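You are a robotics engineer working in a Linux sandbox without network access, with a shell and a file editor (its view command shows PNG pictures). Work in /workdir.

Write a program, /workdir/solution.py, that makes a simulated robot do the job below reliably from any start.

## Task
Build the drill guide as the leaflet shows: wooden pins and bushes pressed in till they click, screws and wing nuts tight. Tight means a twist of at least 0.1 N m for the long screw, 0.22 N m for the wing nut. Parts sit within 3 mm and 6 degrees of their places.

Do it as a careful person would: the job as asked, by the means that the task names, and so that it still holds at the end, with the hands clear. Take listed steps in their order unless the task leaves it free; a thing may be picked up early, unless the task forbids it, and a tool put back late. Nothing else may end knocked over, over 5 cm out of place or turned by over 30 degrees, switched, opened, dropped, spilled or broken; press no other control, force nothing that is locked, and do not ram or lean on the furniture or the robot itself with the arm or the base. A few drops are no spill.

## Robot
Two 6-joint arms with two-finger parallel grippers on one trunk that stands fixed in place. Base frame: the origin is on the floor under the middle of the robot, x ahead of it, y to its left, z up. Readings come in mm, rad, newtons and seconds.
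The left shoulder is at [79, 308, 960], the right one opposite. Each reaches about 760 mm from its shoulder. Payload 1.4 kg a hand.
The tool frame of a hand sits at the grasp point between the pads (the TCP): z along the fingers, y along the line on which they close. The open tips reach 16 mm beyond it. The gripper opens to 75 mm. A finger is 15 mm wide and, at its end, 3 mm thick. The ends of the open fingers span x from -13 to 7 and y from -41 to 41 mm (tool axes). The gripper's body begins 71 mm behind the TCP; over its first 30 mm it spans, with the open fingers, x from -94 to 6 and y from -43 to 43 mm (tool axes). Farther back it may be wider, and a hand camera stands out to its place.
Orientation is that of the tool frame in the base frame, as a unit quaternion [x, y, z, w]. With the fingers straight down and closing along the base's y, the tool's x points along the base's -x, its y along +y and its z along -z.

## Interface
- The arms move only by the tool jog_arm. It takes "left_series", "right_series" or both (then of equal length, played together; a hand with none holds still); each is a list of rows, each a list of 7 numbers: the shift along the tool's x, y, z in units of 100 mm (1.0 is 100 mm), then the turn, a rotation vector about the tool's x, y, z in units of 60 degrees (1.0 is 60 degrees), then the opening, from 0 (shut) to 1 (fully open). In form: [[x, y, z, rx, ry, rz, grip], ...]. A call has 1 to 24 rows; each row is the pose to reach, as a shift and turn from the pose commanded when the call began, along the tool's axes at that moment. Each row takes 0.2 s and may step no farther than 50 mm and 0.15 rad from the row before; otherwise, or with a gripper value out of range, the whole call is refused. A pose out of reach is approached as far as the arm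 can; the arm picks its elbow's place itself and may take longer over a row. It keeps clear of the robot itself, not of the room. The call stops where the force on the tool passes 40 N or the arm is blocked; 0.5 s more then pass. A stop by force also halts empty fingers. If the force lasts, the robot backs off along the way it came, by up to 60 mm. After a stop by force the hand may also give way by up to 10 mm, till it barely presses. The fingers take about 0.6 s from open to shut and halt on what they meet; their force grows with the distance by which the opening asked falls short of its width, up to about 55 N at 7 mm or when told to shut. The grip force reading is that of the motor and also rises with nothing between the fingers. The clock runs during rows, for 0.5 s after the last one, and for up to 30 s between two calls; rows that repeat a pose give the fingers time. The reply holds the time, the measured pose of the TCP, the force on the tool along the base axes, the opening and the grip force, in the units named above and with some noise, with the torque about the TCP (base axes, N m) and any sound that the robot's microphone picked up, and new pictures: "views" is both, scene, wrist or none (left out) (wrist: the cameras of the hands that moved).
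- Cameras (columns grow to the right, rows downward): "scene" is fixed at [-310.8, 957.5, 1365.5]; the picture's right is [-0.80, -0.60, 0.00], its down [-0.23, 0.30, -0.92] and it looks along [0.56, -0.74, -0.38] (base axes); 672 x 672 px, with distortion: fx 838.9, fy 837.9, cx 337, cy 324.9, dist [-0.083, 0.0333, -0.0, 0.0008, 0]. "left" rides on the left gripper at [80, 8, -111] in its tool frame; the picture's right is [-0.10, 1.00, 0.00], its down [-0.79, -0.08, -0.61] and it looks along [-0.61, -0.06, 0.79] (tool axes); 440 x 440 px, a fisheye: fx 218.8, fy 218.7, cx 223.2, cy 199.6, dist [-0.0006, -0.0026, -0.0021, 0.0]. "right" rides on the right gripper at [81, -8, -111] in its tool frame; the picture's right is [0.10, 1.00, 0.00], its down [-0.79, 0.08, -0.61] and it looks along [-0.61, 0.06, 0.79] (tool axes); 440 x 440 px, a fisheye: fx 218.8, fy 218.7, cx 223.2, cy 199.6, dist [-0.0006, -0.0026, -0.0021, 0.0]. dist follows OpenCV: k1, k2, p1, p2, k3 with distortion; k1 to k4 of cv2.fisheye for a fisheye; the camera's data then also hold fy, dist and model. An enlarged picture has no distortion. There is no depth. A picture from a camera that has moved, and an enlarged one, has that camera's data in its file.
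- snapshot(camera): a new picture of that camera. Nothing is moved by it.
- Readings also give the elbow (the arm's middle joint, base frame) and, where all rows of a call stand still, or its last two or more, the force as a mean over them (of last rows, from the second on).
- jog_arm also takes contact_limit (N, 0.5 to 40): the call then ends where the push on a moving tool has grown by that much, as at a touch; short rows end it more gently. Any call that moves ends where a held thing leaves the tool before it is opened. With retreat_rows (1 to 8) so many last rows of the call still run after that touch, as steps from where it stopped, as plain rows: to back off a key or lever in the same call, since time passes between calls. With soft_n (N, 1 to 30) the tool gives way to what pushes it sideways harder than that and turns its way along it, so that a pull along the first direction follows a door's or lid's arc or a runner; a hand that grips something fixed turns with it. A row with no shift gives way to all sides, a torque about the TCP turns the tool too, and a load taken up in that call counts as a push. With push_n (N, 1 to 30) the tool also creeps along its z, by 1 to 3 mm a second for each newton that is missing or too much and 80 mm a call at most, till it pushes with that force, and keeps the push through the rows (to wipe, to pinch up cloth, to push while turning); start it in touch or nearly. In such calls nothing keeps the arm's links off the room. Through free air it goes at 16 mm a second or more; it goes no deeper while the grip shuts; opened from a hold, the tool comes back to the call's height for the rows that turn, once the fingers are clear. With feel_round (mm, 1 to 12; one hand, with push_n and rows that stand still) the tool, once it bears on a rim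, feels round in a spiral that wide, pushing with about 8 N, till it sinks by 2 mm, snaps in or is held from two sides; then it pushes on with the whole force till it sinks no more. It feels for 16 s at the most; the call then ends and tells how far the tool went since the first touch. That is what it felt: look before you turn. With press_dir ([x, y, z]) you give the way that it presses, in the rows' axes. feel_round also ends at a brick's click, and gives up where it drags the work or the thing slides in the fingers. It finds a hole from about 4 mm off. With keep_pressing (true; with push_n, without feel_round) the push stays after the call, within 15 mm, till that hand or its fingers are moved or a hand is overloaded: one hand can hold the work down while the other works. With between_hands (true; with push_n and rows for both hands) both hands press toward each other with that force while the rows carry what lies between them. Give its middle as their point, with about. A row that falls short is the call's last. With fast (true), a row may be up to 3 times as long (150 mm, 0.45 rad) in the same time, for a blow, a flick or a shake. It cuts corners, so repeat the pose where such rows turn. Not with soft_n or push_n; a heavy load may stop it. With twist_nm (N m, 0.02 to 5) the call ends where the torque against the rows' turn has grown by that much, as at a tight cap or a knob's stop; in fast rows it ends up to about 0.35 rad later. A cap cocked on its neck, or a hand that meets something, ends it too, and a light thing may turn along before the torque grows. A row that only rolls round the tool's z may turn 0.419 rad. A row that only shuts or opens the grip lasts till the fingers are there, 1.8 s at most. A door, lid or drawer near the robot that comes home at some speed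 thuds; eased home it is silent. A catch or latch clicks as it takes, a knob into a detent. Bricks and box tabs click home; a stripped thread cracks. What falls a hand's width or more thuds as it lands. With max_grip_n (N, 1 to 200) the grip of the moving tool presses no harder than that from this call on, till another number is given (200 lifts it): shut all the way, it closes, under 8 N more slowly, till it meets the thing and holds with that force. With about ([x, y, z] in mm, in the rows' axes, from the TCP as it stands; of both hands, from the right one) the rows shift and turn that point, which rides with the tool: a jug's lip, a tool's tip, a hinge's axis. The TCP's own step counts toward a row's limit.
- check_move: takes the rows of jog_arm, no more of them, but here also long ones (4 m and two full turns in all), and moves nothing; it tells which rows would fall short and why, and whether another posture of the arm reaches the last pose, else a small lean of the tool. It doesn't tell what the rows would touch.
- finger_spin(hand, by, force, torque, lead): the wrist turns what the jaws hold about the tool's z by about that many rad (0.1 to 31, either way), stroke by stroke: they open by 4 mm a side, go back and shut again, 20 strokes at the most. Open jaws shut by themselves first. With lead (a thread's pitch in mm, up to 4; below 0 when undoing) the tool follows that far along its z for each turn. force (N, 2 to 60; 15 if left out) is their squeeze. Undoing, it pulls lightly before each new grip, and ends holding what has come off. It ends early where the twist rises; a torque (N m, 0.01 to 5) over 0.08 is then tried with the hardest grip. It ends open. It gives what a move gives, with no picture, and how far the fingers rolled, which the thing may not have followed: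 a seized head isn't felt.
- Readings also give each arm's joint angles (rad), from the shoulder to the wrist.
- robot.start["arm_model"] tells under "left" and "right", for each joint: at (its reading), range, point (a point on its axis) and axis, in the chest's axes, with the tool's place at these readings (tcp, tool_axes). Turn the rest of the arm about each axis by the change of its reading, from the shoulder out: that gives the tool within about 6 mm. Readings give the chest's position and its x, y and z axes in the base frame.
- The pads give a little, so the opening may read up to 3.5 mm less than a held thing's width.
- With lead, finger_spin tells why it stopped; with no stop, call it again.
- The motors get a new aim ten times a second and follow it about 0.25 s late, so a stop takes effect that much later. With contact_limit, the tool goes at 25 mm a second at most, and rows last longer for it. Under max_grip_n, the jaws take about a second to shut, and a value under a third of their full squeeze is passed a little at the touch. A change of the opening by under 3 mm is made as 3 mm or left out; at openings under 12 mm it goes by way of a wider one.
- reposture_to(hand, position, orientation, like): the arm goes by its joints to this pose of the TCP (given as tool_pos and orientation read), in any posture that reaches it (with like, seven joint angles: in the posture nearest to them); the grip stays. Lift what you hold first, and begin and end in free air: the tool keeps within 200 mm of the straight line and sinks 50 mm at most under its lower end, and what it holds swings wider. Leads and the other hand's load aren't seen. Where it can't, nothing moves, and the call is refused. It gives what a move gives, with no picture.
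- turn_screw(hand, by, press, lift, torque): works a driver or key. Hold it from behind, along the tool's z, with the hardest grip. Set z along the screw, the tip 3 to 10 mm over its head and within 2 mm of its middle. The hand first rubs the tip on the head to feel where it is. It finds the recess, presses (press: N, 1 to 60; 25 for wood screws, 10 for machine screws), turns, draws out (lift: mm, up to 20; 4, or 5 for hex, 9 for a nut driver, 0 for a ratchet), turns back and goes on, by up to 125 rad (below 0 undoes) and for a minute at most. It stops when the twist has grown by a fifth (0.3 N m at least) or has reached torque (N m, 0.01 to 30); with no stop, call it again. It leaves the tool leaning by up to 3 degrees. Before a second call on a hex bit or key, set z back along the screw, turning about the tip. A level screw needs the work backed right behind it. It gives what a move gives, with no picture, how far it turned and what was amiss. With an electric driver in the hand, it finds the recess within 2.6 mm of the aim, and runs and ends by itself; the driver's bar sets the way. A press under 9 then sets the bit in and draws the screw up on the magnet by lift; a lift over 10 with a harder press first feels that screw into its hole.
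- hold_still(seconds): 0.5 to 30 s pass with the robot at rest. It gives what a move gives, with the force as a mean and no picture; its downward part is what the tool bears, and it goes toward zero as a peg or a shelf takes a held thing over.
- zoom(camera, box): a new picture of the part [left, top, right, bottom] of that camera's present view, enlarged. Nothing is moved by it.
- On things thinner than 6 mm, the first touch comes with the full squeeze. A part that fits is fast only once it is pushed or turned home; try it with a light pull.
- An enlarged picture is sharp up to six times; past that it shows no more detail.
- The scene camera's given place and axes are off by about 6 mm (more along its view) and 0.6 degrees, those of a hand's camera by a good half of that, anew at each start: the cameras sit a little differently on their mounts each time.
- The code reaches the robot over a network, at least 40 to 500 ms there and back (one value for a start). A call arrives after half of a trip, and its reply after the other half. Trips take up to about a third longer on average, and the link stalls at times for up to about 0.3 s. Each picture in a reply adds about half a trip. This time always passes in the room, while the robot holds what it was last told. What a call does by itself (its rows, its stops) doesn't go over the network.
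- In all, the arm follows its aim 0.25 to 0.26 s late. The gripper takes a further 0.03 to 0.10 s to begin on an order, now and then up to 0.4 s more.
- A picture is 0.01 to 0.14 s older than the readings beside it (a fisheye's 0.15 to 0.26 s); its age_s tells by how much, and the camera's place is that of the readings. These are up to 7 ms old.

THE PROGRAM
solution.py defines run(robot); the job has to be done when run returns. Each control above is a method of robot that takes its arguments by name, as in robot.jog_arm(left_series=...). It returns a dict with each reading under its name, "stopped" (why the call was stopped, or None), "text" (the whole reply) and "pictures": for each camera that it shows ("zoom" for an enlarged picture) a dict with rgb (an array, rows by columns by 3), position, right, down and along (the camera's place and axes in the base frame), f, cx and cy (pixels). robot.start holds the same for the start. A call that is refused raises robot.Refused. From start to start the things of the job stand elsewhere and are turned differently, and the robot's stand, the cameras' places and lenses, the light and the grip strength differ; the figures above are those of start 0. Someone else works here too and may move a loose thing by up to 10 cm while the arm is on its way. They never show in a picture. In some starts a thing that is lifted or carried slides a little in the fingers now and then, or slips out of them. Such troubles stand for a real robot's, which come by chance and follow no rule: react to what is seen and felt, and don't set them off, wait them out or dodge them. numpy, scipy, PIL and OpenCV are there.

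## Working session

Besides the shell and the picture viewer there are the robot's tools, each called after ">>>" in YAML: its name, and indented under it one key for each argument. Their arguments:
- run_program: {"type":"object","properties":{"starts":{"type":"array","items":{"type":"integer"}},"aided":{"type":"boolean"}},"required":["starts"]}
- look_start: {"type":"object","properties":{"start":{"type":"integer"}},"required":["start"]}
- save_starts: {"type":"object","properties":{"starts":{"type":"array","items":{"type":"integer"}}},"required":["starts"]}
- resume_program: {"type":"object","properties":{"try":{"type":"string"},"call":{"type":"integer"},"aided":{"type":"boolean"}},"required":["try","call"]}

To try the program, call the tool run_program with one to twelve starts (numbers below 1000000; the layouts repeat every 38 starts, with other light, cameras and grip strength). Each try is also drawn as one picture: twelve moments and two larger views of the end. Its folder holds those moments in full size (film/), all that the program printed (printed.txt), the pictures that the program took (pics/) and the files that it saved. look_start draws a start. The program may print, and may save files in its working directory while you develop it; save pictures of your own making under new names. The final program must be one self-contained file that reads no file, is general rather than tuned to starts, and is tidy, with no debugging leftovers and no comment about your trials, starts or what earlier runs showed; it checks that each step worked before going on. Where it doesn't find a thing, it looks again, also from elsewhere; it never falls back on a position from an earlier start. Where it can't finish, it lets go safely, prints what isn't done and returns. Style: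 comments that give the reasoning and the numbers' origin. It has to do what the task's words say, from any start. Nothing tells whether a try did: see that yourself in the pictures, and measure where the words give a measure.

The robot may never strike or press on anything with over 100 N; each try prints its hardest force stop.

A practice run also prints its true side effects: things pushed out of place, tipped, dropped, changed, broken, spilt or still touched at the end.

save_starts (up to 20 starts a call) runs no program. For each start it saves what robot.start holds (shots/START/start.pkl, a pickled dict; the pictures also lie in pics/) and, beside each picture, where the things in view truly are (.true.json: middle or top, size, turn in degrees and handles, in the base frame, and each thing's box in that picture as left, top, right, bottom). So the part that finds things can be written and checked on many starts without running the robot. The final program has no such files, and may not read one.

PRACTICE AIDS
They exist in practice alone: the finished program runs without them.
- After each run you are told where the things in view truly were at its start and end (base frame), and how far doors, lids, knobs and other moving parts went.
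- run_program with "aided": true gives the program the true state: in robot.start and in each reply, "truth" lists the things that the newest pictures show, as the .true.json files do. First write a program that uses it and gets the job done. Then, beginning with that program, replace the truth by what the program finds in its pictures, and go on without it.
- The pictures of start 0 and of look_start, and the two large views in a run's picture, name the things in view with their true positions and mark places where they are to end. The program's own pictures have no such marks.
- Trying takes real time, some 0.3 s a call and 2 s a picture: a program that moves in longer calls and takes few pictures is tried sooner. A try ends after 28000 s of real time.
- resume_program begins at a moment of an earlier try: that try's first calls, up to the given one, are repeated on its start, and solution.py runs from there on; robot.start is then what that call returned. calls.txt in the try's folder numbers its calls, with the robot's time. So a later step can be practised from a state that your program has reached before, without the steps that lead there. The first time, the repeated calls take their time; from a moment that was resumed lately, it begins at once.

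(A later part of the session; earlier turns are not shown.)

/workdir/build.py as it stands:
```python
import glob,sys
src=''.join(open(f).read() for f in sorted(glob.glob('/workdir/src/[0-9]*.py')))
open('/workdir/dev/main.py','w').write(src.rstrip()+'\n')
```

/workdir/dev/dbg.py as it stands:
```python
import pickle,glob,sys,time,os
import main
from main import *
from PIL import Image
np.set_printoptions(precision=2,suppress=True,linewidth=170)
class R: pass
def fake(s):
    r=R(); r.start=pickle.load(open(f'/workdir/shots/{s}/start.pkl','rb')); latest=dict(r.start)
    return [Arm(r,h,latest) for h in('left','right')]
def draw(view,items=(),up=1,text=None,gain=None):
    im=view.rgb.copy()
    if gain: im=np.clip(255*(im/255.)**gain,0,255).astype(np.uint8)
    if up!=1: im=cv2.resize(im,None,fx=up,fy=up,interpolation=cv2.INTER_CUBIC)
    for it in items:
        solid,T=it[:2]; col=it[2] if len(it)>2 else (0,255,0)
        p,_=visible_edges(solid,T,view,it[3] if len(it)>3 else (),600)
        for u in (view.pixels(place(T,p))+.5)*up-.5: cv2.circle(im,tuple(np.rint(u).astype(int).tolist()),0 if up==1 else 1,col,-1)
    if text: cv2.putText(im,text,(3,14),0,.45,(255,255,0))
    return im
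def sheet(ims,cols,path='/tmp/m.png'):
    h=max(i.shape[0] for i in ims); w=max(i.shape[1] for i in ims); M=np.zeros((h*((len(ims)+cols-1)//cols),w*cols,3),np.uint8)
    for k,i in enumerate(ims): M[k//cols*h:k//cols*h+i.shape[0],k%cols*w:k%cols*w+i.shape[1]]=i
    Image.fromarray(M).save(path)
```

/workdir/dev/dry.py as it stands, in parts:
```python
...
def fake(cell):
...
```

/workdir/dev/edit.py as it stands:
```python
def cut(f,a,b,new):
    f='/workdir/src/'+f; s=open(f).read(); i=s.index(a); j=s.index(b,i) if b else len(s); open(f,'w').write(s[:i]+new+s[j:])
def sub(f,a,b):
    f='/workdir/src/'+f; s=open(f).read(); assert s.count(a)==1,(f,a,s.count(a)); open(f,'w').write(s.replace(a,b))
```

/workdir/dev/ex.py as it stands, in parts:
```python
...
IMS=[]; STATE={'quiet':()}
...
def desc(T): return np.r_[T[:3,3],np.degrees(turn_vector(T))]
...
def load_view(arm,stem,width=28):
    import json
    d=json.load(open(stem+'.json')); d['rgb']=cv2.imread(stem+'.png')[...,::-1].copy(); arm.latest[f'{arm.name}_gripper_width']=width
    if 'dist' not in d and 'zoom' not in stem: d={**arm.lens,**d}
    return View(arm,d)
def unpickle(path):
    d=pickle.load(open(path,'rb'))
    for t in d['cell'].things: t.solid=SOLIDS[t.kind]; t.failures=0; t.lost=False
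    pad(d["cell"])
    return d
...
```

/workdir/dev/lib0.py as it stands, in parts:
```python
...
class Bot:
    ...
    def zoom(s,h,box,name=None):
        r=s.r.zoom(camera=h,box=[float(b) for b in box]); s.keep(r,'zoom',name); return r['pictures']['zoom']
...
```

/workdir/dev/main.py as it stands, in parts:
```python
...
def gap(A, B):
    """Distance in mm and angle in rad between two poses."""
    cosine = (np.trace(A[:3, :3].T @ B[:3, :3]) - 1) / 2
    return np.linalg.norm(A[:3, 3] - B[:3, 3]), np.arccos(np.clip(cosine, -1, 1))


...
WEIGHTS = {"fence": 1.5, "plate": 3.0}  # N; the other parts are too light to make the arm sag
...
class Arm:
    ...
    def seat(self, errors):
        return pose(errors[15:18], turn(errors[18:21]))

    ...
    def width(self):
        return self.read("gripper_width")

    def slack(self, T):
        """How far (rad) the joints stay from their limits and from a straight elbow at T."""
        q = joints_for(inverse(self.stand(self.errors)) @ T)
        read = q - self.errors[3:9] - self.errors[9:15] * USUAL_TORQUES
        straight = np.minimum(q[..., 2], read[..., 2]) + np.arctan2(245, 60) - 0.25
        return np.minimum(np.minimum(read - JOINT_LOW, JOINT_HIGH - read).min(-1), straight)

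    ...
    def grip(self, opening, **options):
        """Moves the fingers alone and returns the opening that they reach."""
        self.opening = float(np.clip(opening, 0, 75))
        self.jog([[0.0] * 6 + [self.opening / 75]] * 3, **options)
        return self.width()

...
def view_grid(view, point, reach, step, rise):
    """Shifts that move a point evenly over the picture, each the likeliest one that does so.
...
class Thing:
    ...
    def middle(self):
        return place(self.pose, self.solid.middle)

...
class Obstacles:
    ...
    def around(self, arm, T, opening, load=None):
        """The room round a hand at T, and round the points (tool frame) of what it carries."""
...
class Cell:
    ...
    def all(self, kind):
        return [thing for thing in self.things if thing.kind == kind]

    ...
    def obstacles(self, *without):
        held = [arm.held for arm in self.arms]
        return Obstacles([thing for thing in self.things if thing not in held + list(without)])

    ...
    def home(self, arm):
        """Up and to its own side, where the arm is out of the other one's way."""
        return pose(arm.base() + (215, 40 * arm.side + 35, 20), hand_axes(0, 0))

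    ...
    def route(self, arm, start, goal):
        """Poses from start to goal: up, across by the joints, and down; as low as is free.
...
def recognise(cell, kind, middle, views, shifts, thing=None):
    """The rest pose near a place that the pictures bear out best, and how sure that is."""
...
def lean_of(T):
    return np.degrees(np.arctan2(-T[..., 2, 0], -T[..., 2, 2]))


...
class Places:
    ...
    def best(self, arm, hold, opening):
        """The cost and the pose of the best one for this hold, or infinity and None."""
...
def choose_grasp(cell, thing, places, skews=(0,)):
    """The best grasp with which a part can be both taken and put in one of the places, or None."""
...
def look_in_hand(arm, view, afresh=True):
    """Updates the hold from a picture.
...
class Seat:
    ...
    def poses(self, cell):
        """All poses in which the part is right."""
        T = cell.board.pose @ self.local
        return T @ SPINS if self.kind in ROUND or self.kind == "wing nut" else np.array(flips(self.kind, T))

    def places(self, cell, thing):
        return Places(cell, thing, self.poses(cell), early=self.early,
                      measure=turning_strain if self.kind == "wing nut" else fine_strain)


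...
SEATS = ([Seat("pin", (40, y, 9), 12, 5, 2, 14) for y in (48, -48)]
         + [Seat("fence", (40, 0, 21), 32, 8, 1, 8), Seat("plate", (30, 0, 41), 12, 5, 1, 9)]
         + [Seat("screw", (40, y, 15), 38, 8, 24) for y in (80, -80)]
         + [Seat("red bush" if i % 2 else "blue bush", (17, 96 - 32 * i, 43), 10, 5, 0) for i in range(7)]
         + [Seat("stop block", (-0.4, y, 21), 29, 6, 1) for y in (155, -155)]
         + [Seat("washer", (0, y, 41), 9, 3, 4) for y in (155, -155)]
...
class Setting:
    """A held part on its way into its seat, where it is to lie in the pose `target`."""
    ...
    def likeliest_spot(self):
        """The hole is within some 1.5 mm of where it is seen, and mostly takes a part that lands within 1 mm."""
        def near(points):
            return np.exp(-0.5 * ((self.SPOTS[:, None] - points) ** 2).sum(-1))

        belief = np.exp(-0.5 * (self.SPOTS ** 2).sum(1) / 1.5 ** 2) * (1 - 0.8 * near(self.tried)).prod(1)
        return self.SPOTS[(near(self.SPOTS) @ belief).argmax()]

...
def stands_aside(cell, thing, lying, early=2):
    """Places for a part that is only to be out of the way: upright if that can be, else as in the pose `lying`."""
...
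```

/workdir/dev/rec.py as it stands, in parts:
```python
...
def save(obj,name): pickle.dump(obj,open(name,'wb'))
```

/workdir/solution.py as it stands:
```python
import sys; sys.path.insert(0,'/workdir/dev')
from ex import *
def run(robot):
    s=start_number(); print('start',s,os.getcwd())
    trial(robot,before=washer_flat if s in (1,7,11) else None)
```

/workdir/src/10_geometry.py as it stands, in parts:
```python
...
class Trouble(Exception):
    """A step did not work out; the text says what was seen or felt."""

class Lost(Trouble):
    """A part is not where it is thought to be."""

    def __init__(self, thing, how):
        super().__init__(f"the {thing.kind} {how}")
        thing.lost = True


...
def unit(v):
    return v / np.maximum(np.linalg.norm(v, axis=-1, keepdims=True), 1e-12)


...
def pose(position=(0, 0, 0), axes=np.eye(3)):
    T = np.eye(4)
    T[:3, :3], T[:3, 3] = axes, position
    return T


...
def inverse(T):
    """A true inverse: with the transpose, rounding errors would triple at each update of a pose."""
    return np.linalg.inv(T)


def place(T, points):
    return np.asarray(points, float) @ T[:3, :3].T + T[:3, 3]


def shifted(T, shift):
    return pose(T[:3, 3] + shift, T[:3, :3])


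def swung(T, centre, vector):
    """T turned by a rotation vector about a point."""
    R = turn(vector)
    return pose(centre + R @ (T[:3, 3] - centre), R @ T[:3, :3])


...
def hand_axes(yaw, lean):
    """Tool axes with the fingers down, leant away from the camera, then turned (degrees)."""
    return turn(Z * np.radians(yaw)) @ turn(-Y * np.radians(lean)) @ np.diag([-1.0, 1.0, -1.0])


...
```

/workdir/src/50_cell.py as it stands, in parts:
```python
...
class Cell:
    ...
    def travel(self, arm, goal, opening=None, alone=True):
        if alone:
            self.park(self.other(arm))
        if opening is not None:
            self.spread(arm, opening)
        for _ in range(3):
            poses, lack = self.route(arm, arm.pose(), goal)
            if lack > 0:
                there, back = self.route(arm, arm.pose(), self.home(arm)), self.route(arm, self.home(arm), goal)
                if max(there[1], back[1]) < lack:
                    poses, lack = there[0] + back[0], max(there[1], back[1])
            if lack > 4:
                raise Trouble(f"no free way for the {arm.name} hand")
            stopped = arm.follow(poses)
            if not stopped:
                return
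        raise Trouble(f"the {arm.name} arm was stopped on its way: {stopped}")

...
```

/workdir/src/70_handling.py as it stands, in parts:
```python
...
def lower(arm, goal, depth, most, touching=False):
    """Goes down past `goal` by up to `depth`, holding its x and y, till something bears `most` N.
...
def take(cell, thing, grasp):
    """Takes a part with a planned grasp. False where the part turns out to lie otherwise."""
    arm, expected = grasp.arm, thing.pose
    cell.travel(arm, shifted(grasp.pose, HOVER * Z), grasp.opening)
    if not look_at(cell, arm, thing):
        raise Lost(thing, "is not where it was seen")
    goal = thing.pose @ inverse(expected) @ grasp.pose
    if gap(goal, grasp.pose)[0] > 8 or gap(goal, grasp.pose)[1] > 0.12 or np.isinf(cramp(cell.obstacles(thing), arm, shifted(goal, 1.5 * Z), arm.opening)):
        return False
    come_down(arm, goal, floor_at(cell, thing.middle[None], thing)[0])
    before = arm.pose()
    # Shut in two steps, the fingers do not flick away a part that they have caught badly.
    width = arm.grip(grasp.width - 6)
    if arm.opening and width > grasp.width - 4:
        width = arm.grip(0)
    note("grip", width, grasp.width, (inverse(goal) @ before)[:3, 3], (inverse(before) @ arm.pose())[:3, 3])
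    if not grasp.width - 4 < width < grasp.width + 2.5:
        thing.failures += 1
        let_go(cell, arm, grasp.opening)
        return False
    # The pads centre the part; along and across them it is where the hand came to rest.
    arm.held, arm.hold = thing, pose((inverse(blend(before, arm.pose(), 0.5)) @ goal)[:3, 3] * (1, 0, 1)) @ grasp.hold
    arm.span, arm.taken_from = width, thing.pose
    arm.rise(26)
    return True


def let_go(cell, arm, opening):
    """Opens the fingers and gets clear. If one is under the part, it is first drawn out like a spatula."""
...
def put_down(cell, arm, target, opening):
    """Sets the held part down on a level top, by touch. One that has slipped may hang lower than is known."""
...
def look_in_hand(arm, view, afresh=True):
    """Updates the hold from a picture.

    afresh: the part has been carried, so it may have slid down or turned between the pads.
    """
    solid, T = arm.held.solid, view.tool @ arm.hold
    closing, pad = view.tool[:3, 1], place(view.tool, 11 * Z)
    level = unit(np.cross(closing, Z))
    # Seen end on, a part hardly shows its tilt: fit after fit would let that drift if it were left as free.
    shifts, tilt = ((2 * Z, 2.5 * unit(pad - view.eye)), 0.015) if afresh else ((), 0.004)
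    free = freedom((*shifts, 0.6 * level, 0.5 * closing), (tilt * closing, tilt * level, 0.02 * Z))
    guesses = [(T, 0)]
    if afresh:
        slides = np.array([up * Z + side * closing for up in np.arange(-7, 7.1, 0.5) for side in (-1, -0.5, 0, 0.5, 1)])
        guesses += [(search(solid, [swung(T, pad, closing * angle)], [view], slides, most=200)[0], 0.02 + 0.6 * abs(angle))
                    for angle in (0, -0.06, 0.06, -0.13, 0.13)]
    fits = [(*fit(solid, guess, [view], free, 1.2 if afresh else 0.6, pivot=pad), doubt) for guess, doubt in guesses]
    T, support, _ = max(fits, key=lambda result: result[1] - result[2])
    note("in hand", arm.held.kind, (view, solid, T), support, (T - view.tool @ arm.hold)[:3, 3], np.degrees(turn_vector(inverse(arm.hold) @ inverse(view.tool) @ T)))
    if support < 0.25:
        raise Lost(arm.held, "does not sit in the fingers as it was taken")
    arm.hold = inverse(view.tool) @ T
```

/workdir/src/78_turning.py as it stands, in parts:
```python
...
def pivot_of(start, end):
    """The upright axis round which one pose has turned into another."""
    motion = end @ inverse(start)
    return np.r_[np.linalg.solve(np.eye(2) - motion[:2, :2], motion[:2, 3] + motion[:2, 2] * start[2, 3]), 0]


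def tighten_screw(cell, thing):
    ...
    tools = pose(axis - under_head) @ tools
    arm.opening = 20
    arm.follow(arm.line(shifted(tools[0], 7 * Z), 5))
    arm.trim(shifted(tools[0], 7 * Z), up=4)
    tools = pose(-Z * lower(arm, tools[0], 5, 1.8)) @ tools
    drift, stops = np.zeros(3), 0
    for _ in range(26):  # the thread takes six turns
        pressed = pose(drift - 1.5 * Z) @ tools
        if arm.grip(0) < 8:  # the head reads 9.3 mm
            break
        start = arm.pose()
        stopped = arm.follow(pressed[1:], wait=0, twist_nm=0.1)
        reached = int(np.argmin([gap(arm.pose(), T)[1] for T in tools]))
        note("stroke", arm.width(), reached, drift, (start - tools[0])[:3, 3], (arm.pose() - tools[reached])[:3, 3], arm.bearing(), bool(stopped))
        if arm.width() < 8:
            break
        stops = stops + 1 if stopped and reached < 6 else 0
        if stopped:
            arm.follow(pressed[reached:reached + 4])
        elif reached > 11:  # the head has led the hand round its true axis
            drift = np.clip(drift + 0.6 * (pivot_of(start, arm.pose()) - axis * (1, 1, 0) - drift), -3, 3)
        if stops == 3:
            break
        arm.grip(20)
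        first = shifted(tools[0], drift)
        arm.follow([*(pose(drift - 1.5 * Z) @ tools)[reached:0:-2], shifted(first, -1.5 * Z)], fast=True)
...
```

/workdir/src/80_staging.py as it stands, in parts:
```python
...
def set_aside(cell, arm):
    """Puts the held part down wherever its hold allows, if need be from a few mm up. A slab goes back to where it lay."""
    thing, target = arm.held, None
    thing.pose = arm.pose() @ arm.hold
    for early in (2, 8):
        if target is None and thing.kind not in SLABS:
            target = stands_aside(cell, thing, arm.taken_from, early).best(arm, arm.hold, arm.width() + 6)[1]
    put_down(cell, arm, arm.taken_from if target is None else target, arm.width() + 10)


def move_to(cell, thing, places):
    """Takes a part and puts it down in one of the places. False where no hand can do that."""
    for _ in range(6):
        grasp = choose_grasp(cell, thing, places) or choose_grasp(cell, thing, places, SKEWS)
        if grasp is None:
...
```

```bash
cd /workdir && ls runs/073_start3/pics | grep png | sort -n | tail -6 | tr '\n' ' '; cat > /tmp/t2.py <<'EOF'
import sys; sys.path.insert(0,'/workdir/dev')
from ex import *
import dry,glob
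os.chdir('/tmp')
P=sorted(glob.glob('/workdir/runs/073_start3/pics/*zoom.png'),key=lambda p:int(os.path.basename(p).split('_')[0]))
cell=unpickle('/workdir/runs/073_start3/s3.pk')['cell']; arm=cell.right
v74=load_view(arm,P[-2][:-4],16); v75=load_view(arm,P[-1][:-4],3.1)
t=min(cell.all('screw'),key=lambda t:np.linalg.norm(t.middle[:2]-(449,136)))
mid=np.array([416.7,-21,768.])
t.pose,sup=recognise(cell,'screw',mid,[v74],view_grid(v74,mid,9,.8,.55)); print(t.middle,sup)
SEATS[4].poses(cell)
for th in cell.things:
    if th.seat: th.seat=[s for s in SEATS if s.kind==th.kind and np.allclose(s.local,th.seat.local)][0]
tool=shifted(v74.tool,-22*Z)
g=choose_grasp(cell,t,SEATS[4].places(cell,t)); print(g.arm.name,lean_of(g.pose),(g.pose-tool)[:3,3],np.degrees(gap(g.pose,tool)[1]),'hold',desc(g.hold))
arm.held,arm.hold,arm.taken_from,arm.span,arm.opening=t,pose((-2,0,0.3))@g.hold,t.pose,3.1,0
pickle.dump((cell,v75),open('/tmp/c75.pk','wb'))
look_in_hand(arm,v75); sheet(IMS,2)
dry.fake(cell); arm.opening=0; arm.here=shifted(v75.tool,14*Z); print('slack',arm.slack(arm.here))
t.pose=arm.here@arm.hold
for early in(2,8):
    c,T=stands_aside(cell,t,arm.taken_from,early).best(arm,arm.hold,9); print(early,c,None if T is None else T[:3,3])
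T=arm.taken_from if T is None else T
goal=shifted(T@inverse(arm.hold),24*Z); print('goal',desc(goal),lean_of(goal),arm.slack(goal),cell.obstacles().around(arm,goal,0))
print(cell.route(arm,arm.here,goal)[1],cell.route(arm,arm.here,cell.home(arm))[1],cell.route(arm,cell.home(arm),goal)[1])
EOF
OMP_NUM_THREADS=1 python /tmp/t2.py
```

```text
544_zoom.png 553_zoom.png 567_zoom.png 580_zoom.png 592_right.png 593_zoom.png [412.4 -19.2 768.2] 0.7398213997825355
right 51.0 [-4.2  1.6 -1.3] 3.032258813280496 hold [-11.4   0.   35.2   0.  146.4   0. ]
[] in hand screw 0.44 [-0.3 -0.2 -5.1] [-0.1  0.1  0. ] #0
slack 0.2516299523219028
2 inf None
8 inf None
goal [ 400.6  -37.5  785.8  -65.6  -35.1 -109.4] -118.11297199980322 -0.9653461117231226 -29.580261358606435
56 0.0 56
```

```bash
cd /workdir && cat > /tmp/e6.py <<'EOF'
import sys; sys.path.insert(0,'/workdir/dev')
from edit import *
sub('70_handling.py','arm.span, arm.taken_from = width, thing.pose','arm.span, arm.taken_from = width, goal @ grasp.hold')
sub('70_handling.py','''        slides = np.array([up * Z + side * closing for up in np.arange(-7, 7.1, 0.5) for side in (-1, -0.5, 0, 0.5, 1)])
''','''        # Of the slides between the pads that look alike, the likeliest: 3 mm up or down are as likely as 1.4 mm level.
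        upward = unit(np.cross(place(T, solid.middle) - view.eye, closing))
        slide = 3 ** 2 * upward[2] * Z + 1.4 ** 2 * (upward @ level) * level
        slides = np.array([up * slide / np.sqrt(slide @ upward) + side * closing
                           for up in np.arange(-2.4, 2.5, 0.16) for side in (-1, -0.5, 0, 0.5, 1)])
''')
sub('10_geometry.py','''class Lost(Trouble):''','''class NoWay(Trouble):
    """A hand cannot get to a pose without meeting something."""


class Lost(Trouble):''')
sub('50_cell.py','raise Trouble(f"no free way','raise NoWay(f"no free way')
sub('80_staging.py','''    for early in (2, 8):
''','''    for early in (2, 8, 20):
''')
sub('80_staging.py','''    put_down(cell, arm, arm.taken_from if target is None else target, arm.width() + 10)
''','''    try:
        put_down(cell, arm, arm.taken_from if target is None else target, arm.width() + 10)
    except NoWay:  # then it is left on whatever is below it
        lower(arm, arm.pose(), 140, 2.2 + WEIGHTS.get(thing.kind, 0))
        let_go(cell, arm, arm.width() + 10)
        thing.lost = True
''')
EOF
python /tmp/e6.py; python build.py; sed -i 's/pose((-2,0,0.3))@g.hold,t.pose,3.1,0/pose((float(sys.argv[1]),0,0.3))@g.hold,g.pose@g.hold,3.1,0/' /tmp/t2.py; for d in 2 0 -2; do OMP_NUM_THREADS=1 python /tmp/t2.py $d | tail -6; cp /tmp/m.png /tmp/m$d.png; done; python -c "
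from PIL import Image
M=Image.new('RGB',(1320,440))
for i,d in enumerate((2,0,-2)): M.paste(Image.open(f'/tmp/m{d}.png').crop((0,0,440,440)),(440*i,0))
M.save('/tmp/m.png')"
```

```text
[] in hand screw 0.94 [ 0.   0.9 -8.7] [ 0.1 -4.   0.1] #0
slack 0.2516299523219028
2 4.476595513853371 [476.6 140.4 744.9]
8 4.476595513853371 [476.6 140.4 744.9]
goal [454.1 106.3 788.5 -64.2 119.9  28. ] 46.99217244920324 0.57911812234733 12.0
0.0 0.0 0.0
[] in hand screw 0.97 [ 0.1 -0.6 -6.2] [-0.2 -8.1  0. ] #0
slack 0.2516299523219028
2 4.229057442750088 [476.6 140.4 744.9]
8 4.232289638809897 [476.6 140.4 744.9]
goal [455.2 108.2 788.1 -66.4 123.3  26.1] 42.85072293127166 0.39484410580639273 12.0
0.0 0.0 0.0
[] in hand screw 0.64 [-0.9  1.8 -4.1] [ 0.2 -3.4  0. ] #0
slack 0.2516299523219028
2 4.525563843232063 [476.6 140.4 744.9]
8 4.525563843232063 [476.6 140.4 744.9]
goal [454.5 108.3 785.6 -63.9 119.4  28.1] 47.59915896766001 0.584181653217605 12.0
0.0 0.0 0.0
```

View /tmp/m.png

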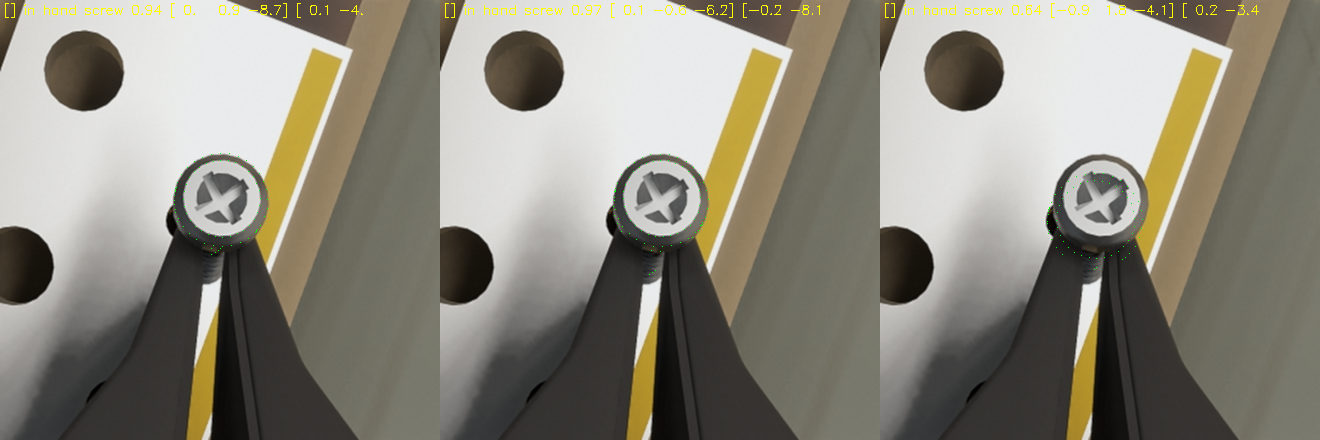

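```bash
cd /workdir && (OMP_NUM_THREADS=1 /usr/bin/env bash -c 'python - <<EOF
import sys,resource,runpy
sys.argv=["dry.py","full","13"]
runpy.run_path("dev/dry.py",run_name="__main__")
print("peak",resource.getrusage(resource.RUSAGE_SELF).ru_maxrss/1024)
EOF' | tail -2) & (OMP_NUM_THREADS=1 /usr/bin/env bash -c 'python - <<EOF
import sys,resource,runpy
sys.argv=["dry.py","full","0"]
runpy.run_path("dev/dry.py",run_name="__main__")
print("peak",resource.getrusage(resource.RUSAGE_SELF).ru_maxrss/1024)
EOF' | tail -2); wait; env | grep -i "thread\|OMP"; python -c "
import cv2,numpy; print(cv2.getNumThreads())"
```

```text
  OK 32s
peak 142.76953125
  OK 41s
peak 141.65625
2
```

```bash
cd /workdir && cat > /tmp/e7.py <<'EOF'
import sys; sys.path.insert(0,'/workdir/dev')
from edit import *
sub('78_turning.py','''        if arm.grip(0) < 8:  # the head reads 9.3 mm
            break
''','''        if arm.grip(0) < 2:
            break
''')
sub('78_turning.py','''        if arm.width() < 8:
            break
        stops = stops + 1 if stopped and reached < 6 else 0
''','''        if arm.width() < 2:
            break
        stops = stops + 1 if stopped and reached < 6 and arm.width() > 8 else 0  # the head reads 9.3 mm
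''')
EOF
python /tmp/e7.py; python build.py; python - <<'EOF'
import sys; sys.path.insert(0,'/workdir/dev')
from ex import *
A=pose((500,-30,800),hand_axes(40,16)); c=np.array([503,-28,790.]); B=swung(A,c,-Z*2.6)
print(pivot_of(A,B))
cell=unpickle('/workdir/runs/073_start3/s3.pk')['cell']; cell.right.held=cell.all('screw')[0]
S=Setting(cell,cell.right,SEATS[4],SEATS[4].poses(cell)[0])
for i in range(12):
    s=S.likeliest_spot(); print(s[:2],end=' '); S.tried=np.vstack([S.tried,s])
EOF
sed -i 's/washer_flat if s in (1,7,11)/washer_flat if s in (1,7,15)/' solution.py
```

```text
[503. -28.   0.]
[0. 0.] [0. 0.] [ 0.4 -1.2] [-0.8  1.2] [1.6 0.8] [-1.6 -0.8] [ 1.6 -1.2] [0.4 2. ] [-2.   0.8] [-0.8 -2. ] [2.4 0.4] [-0.8  2.4] 
```

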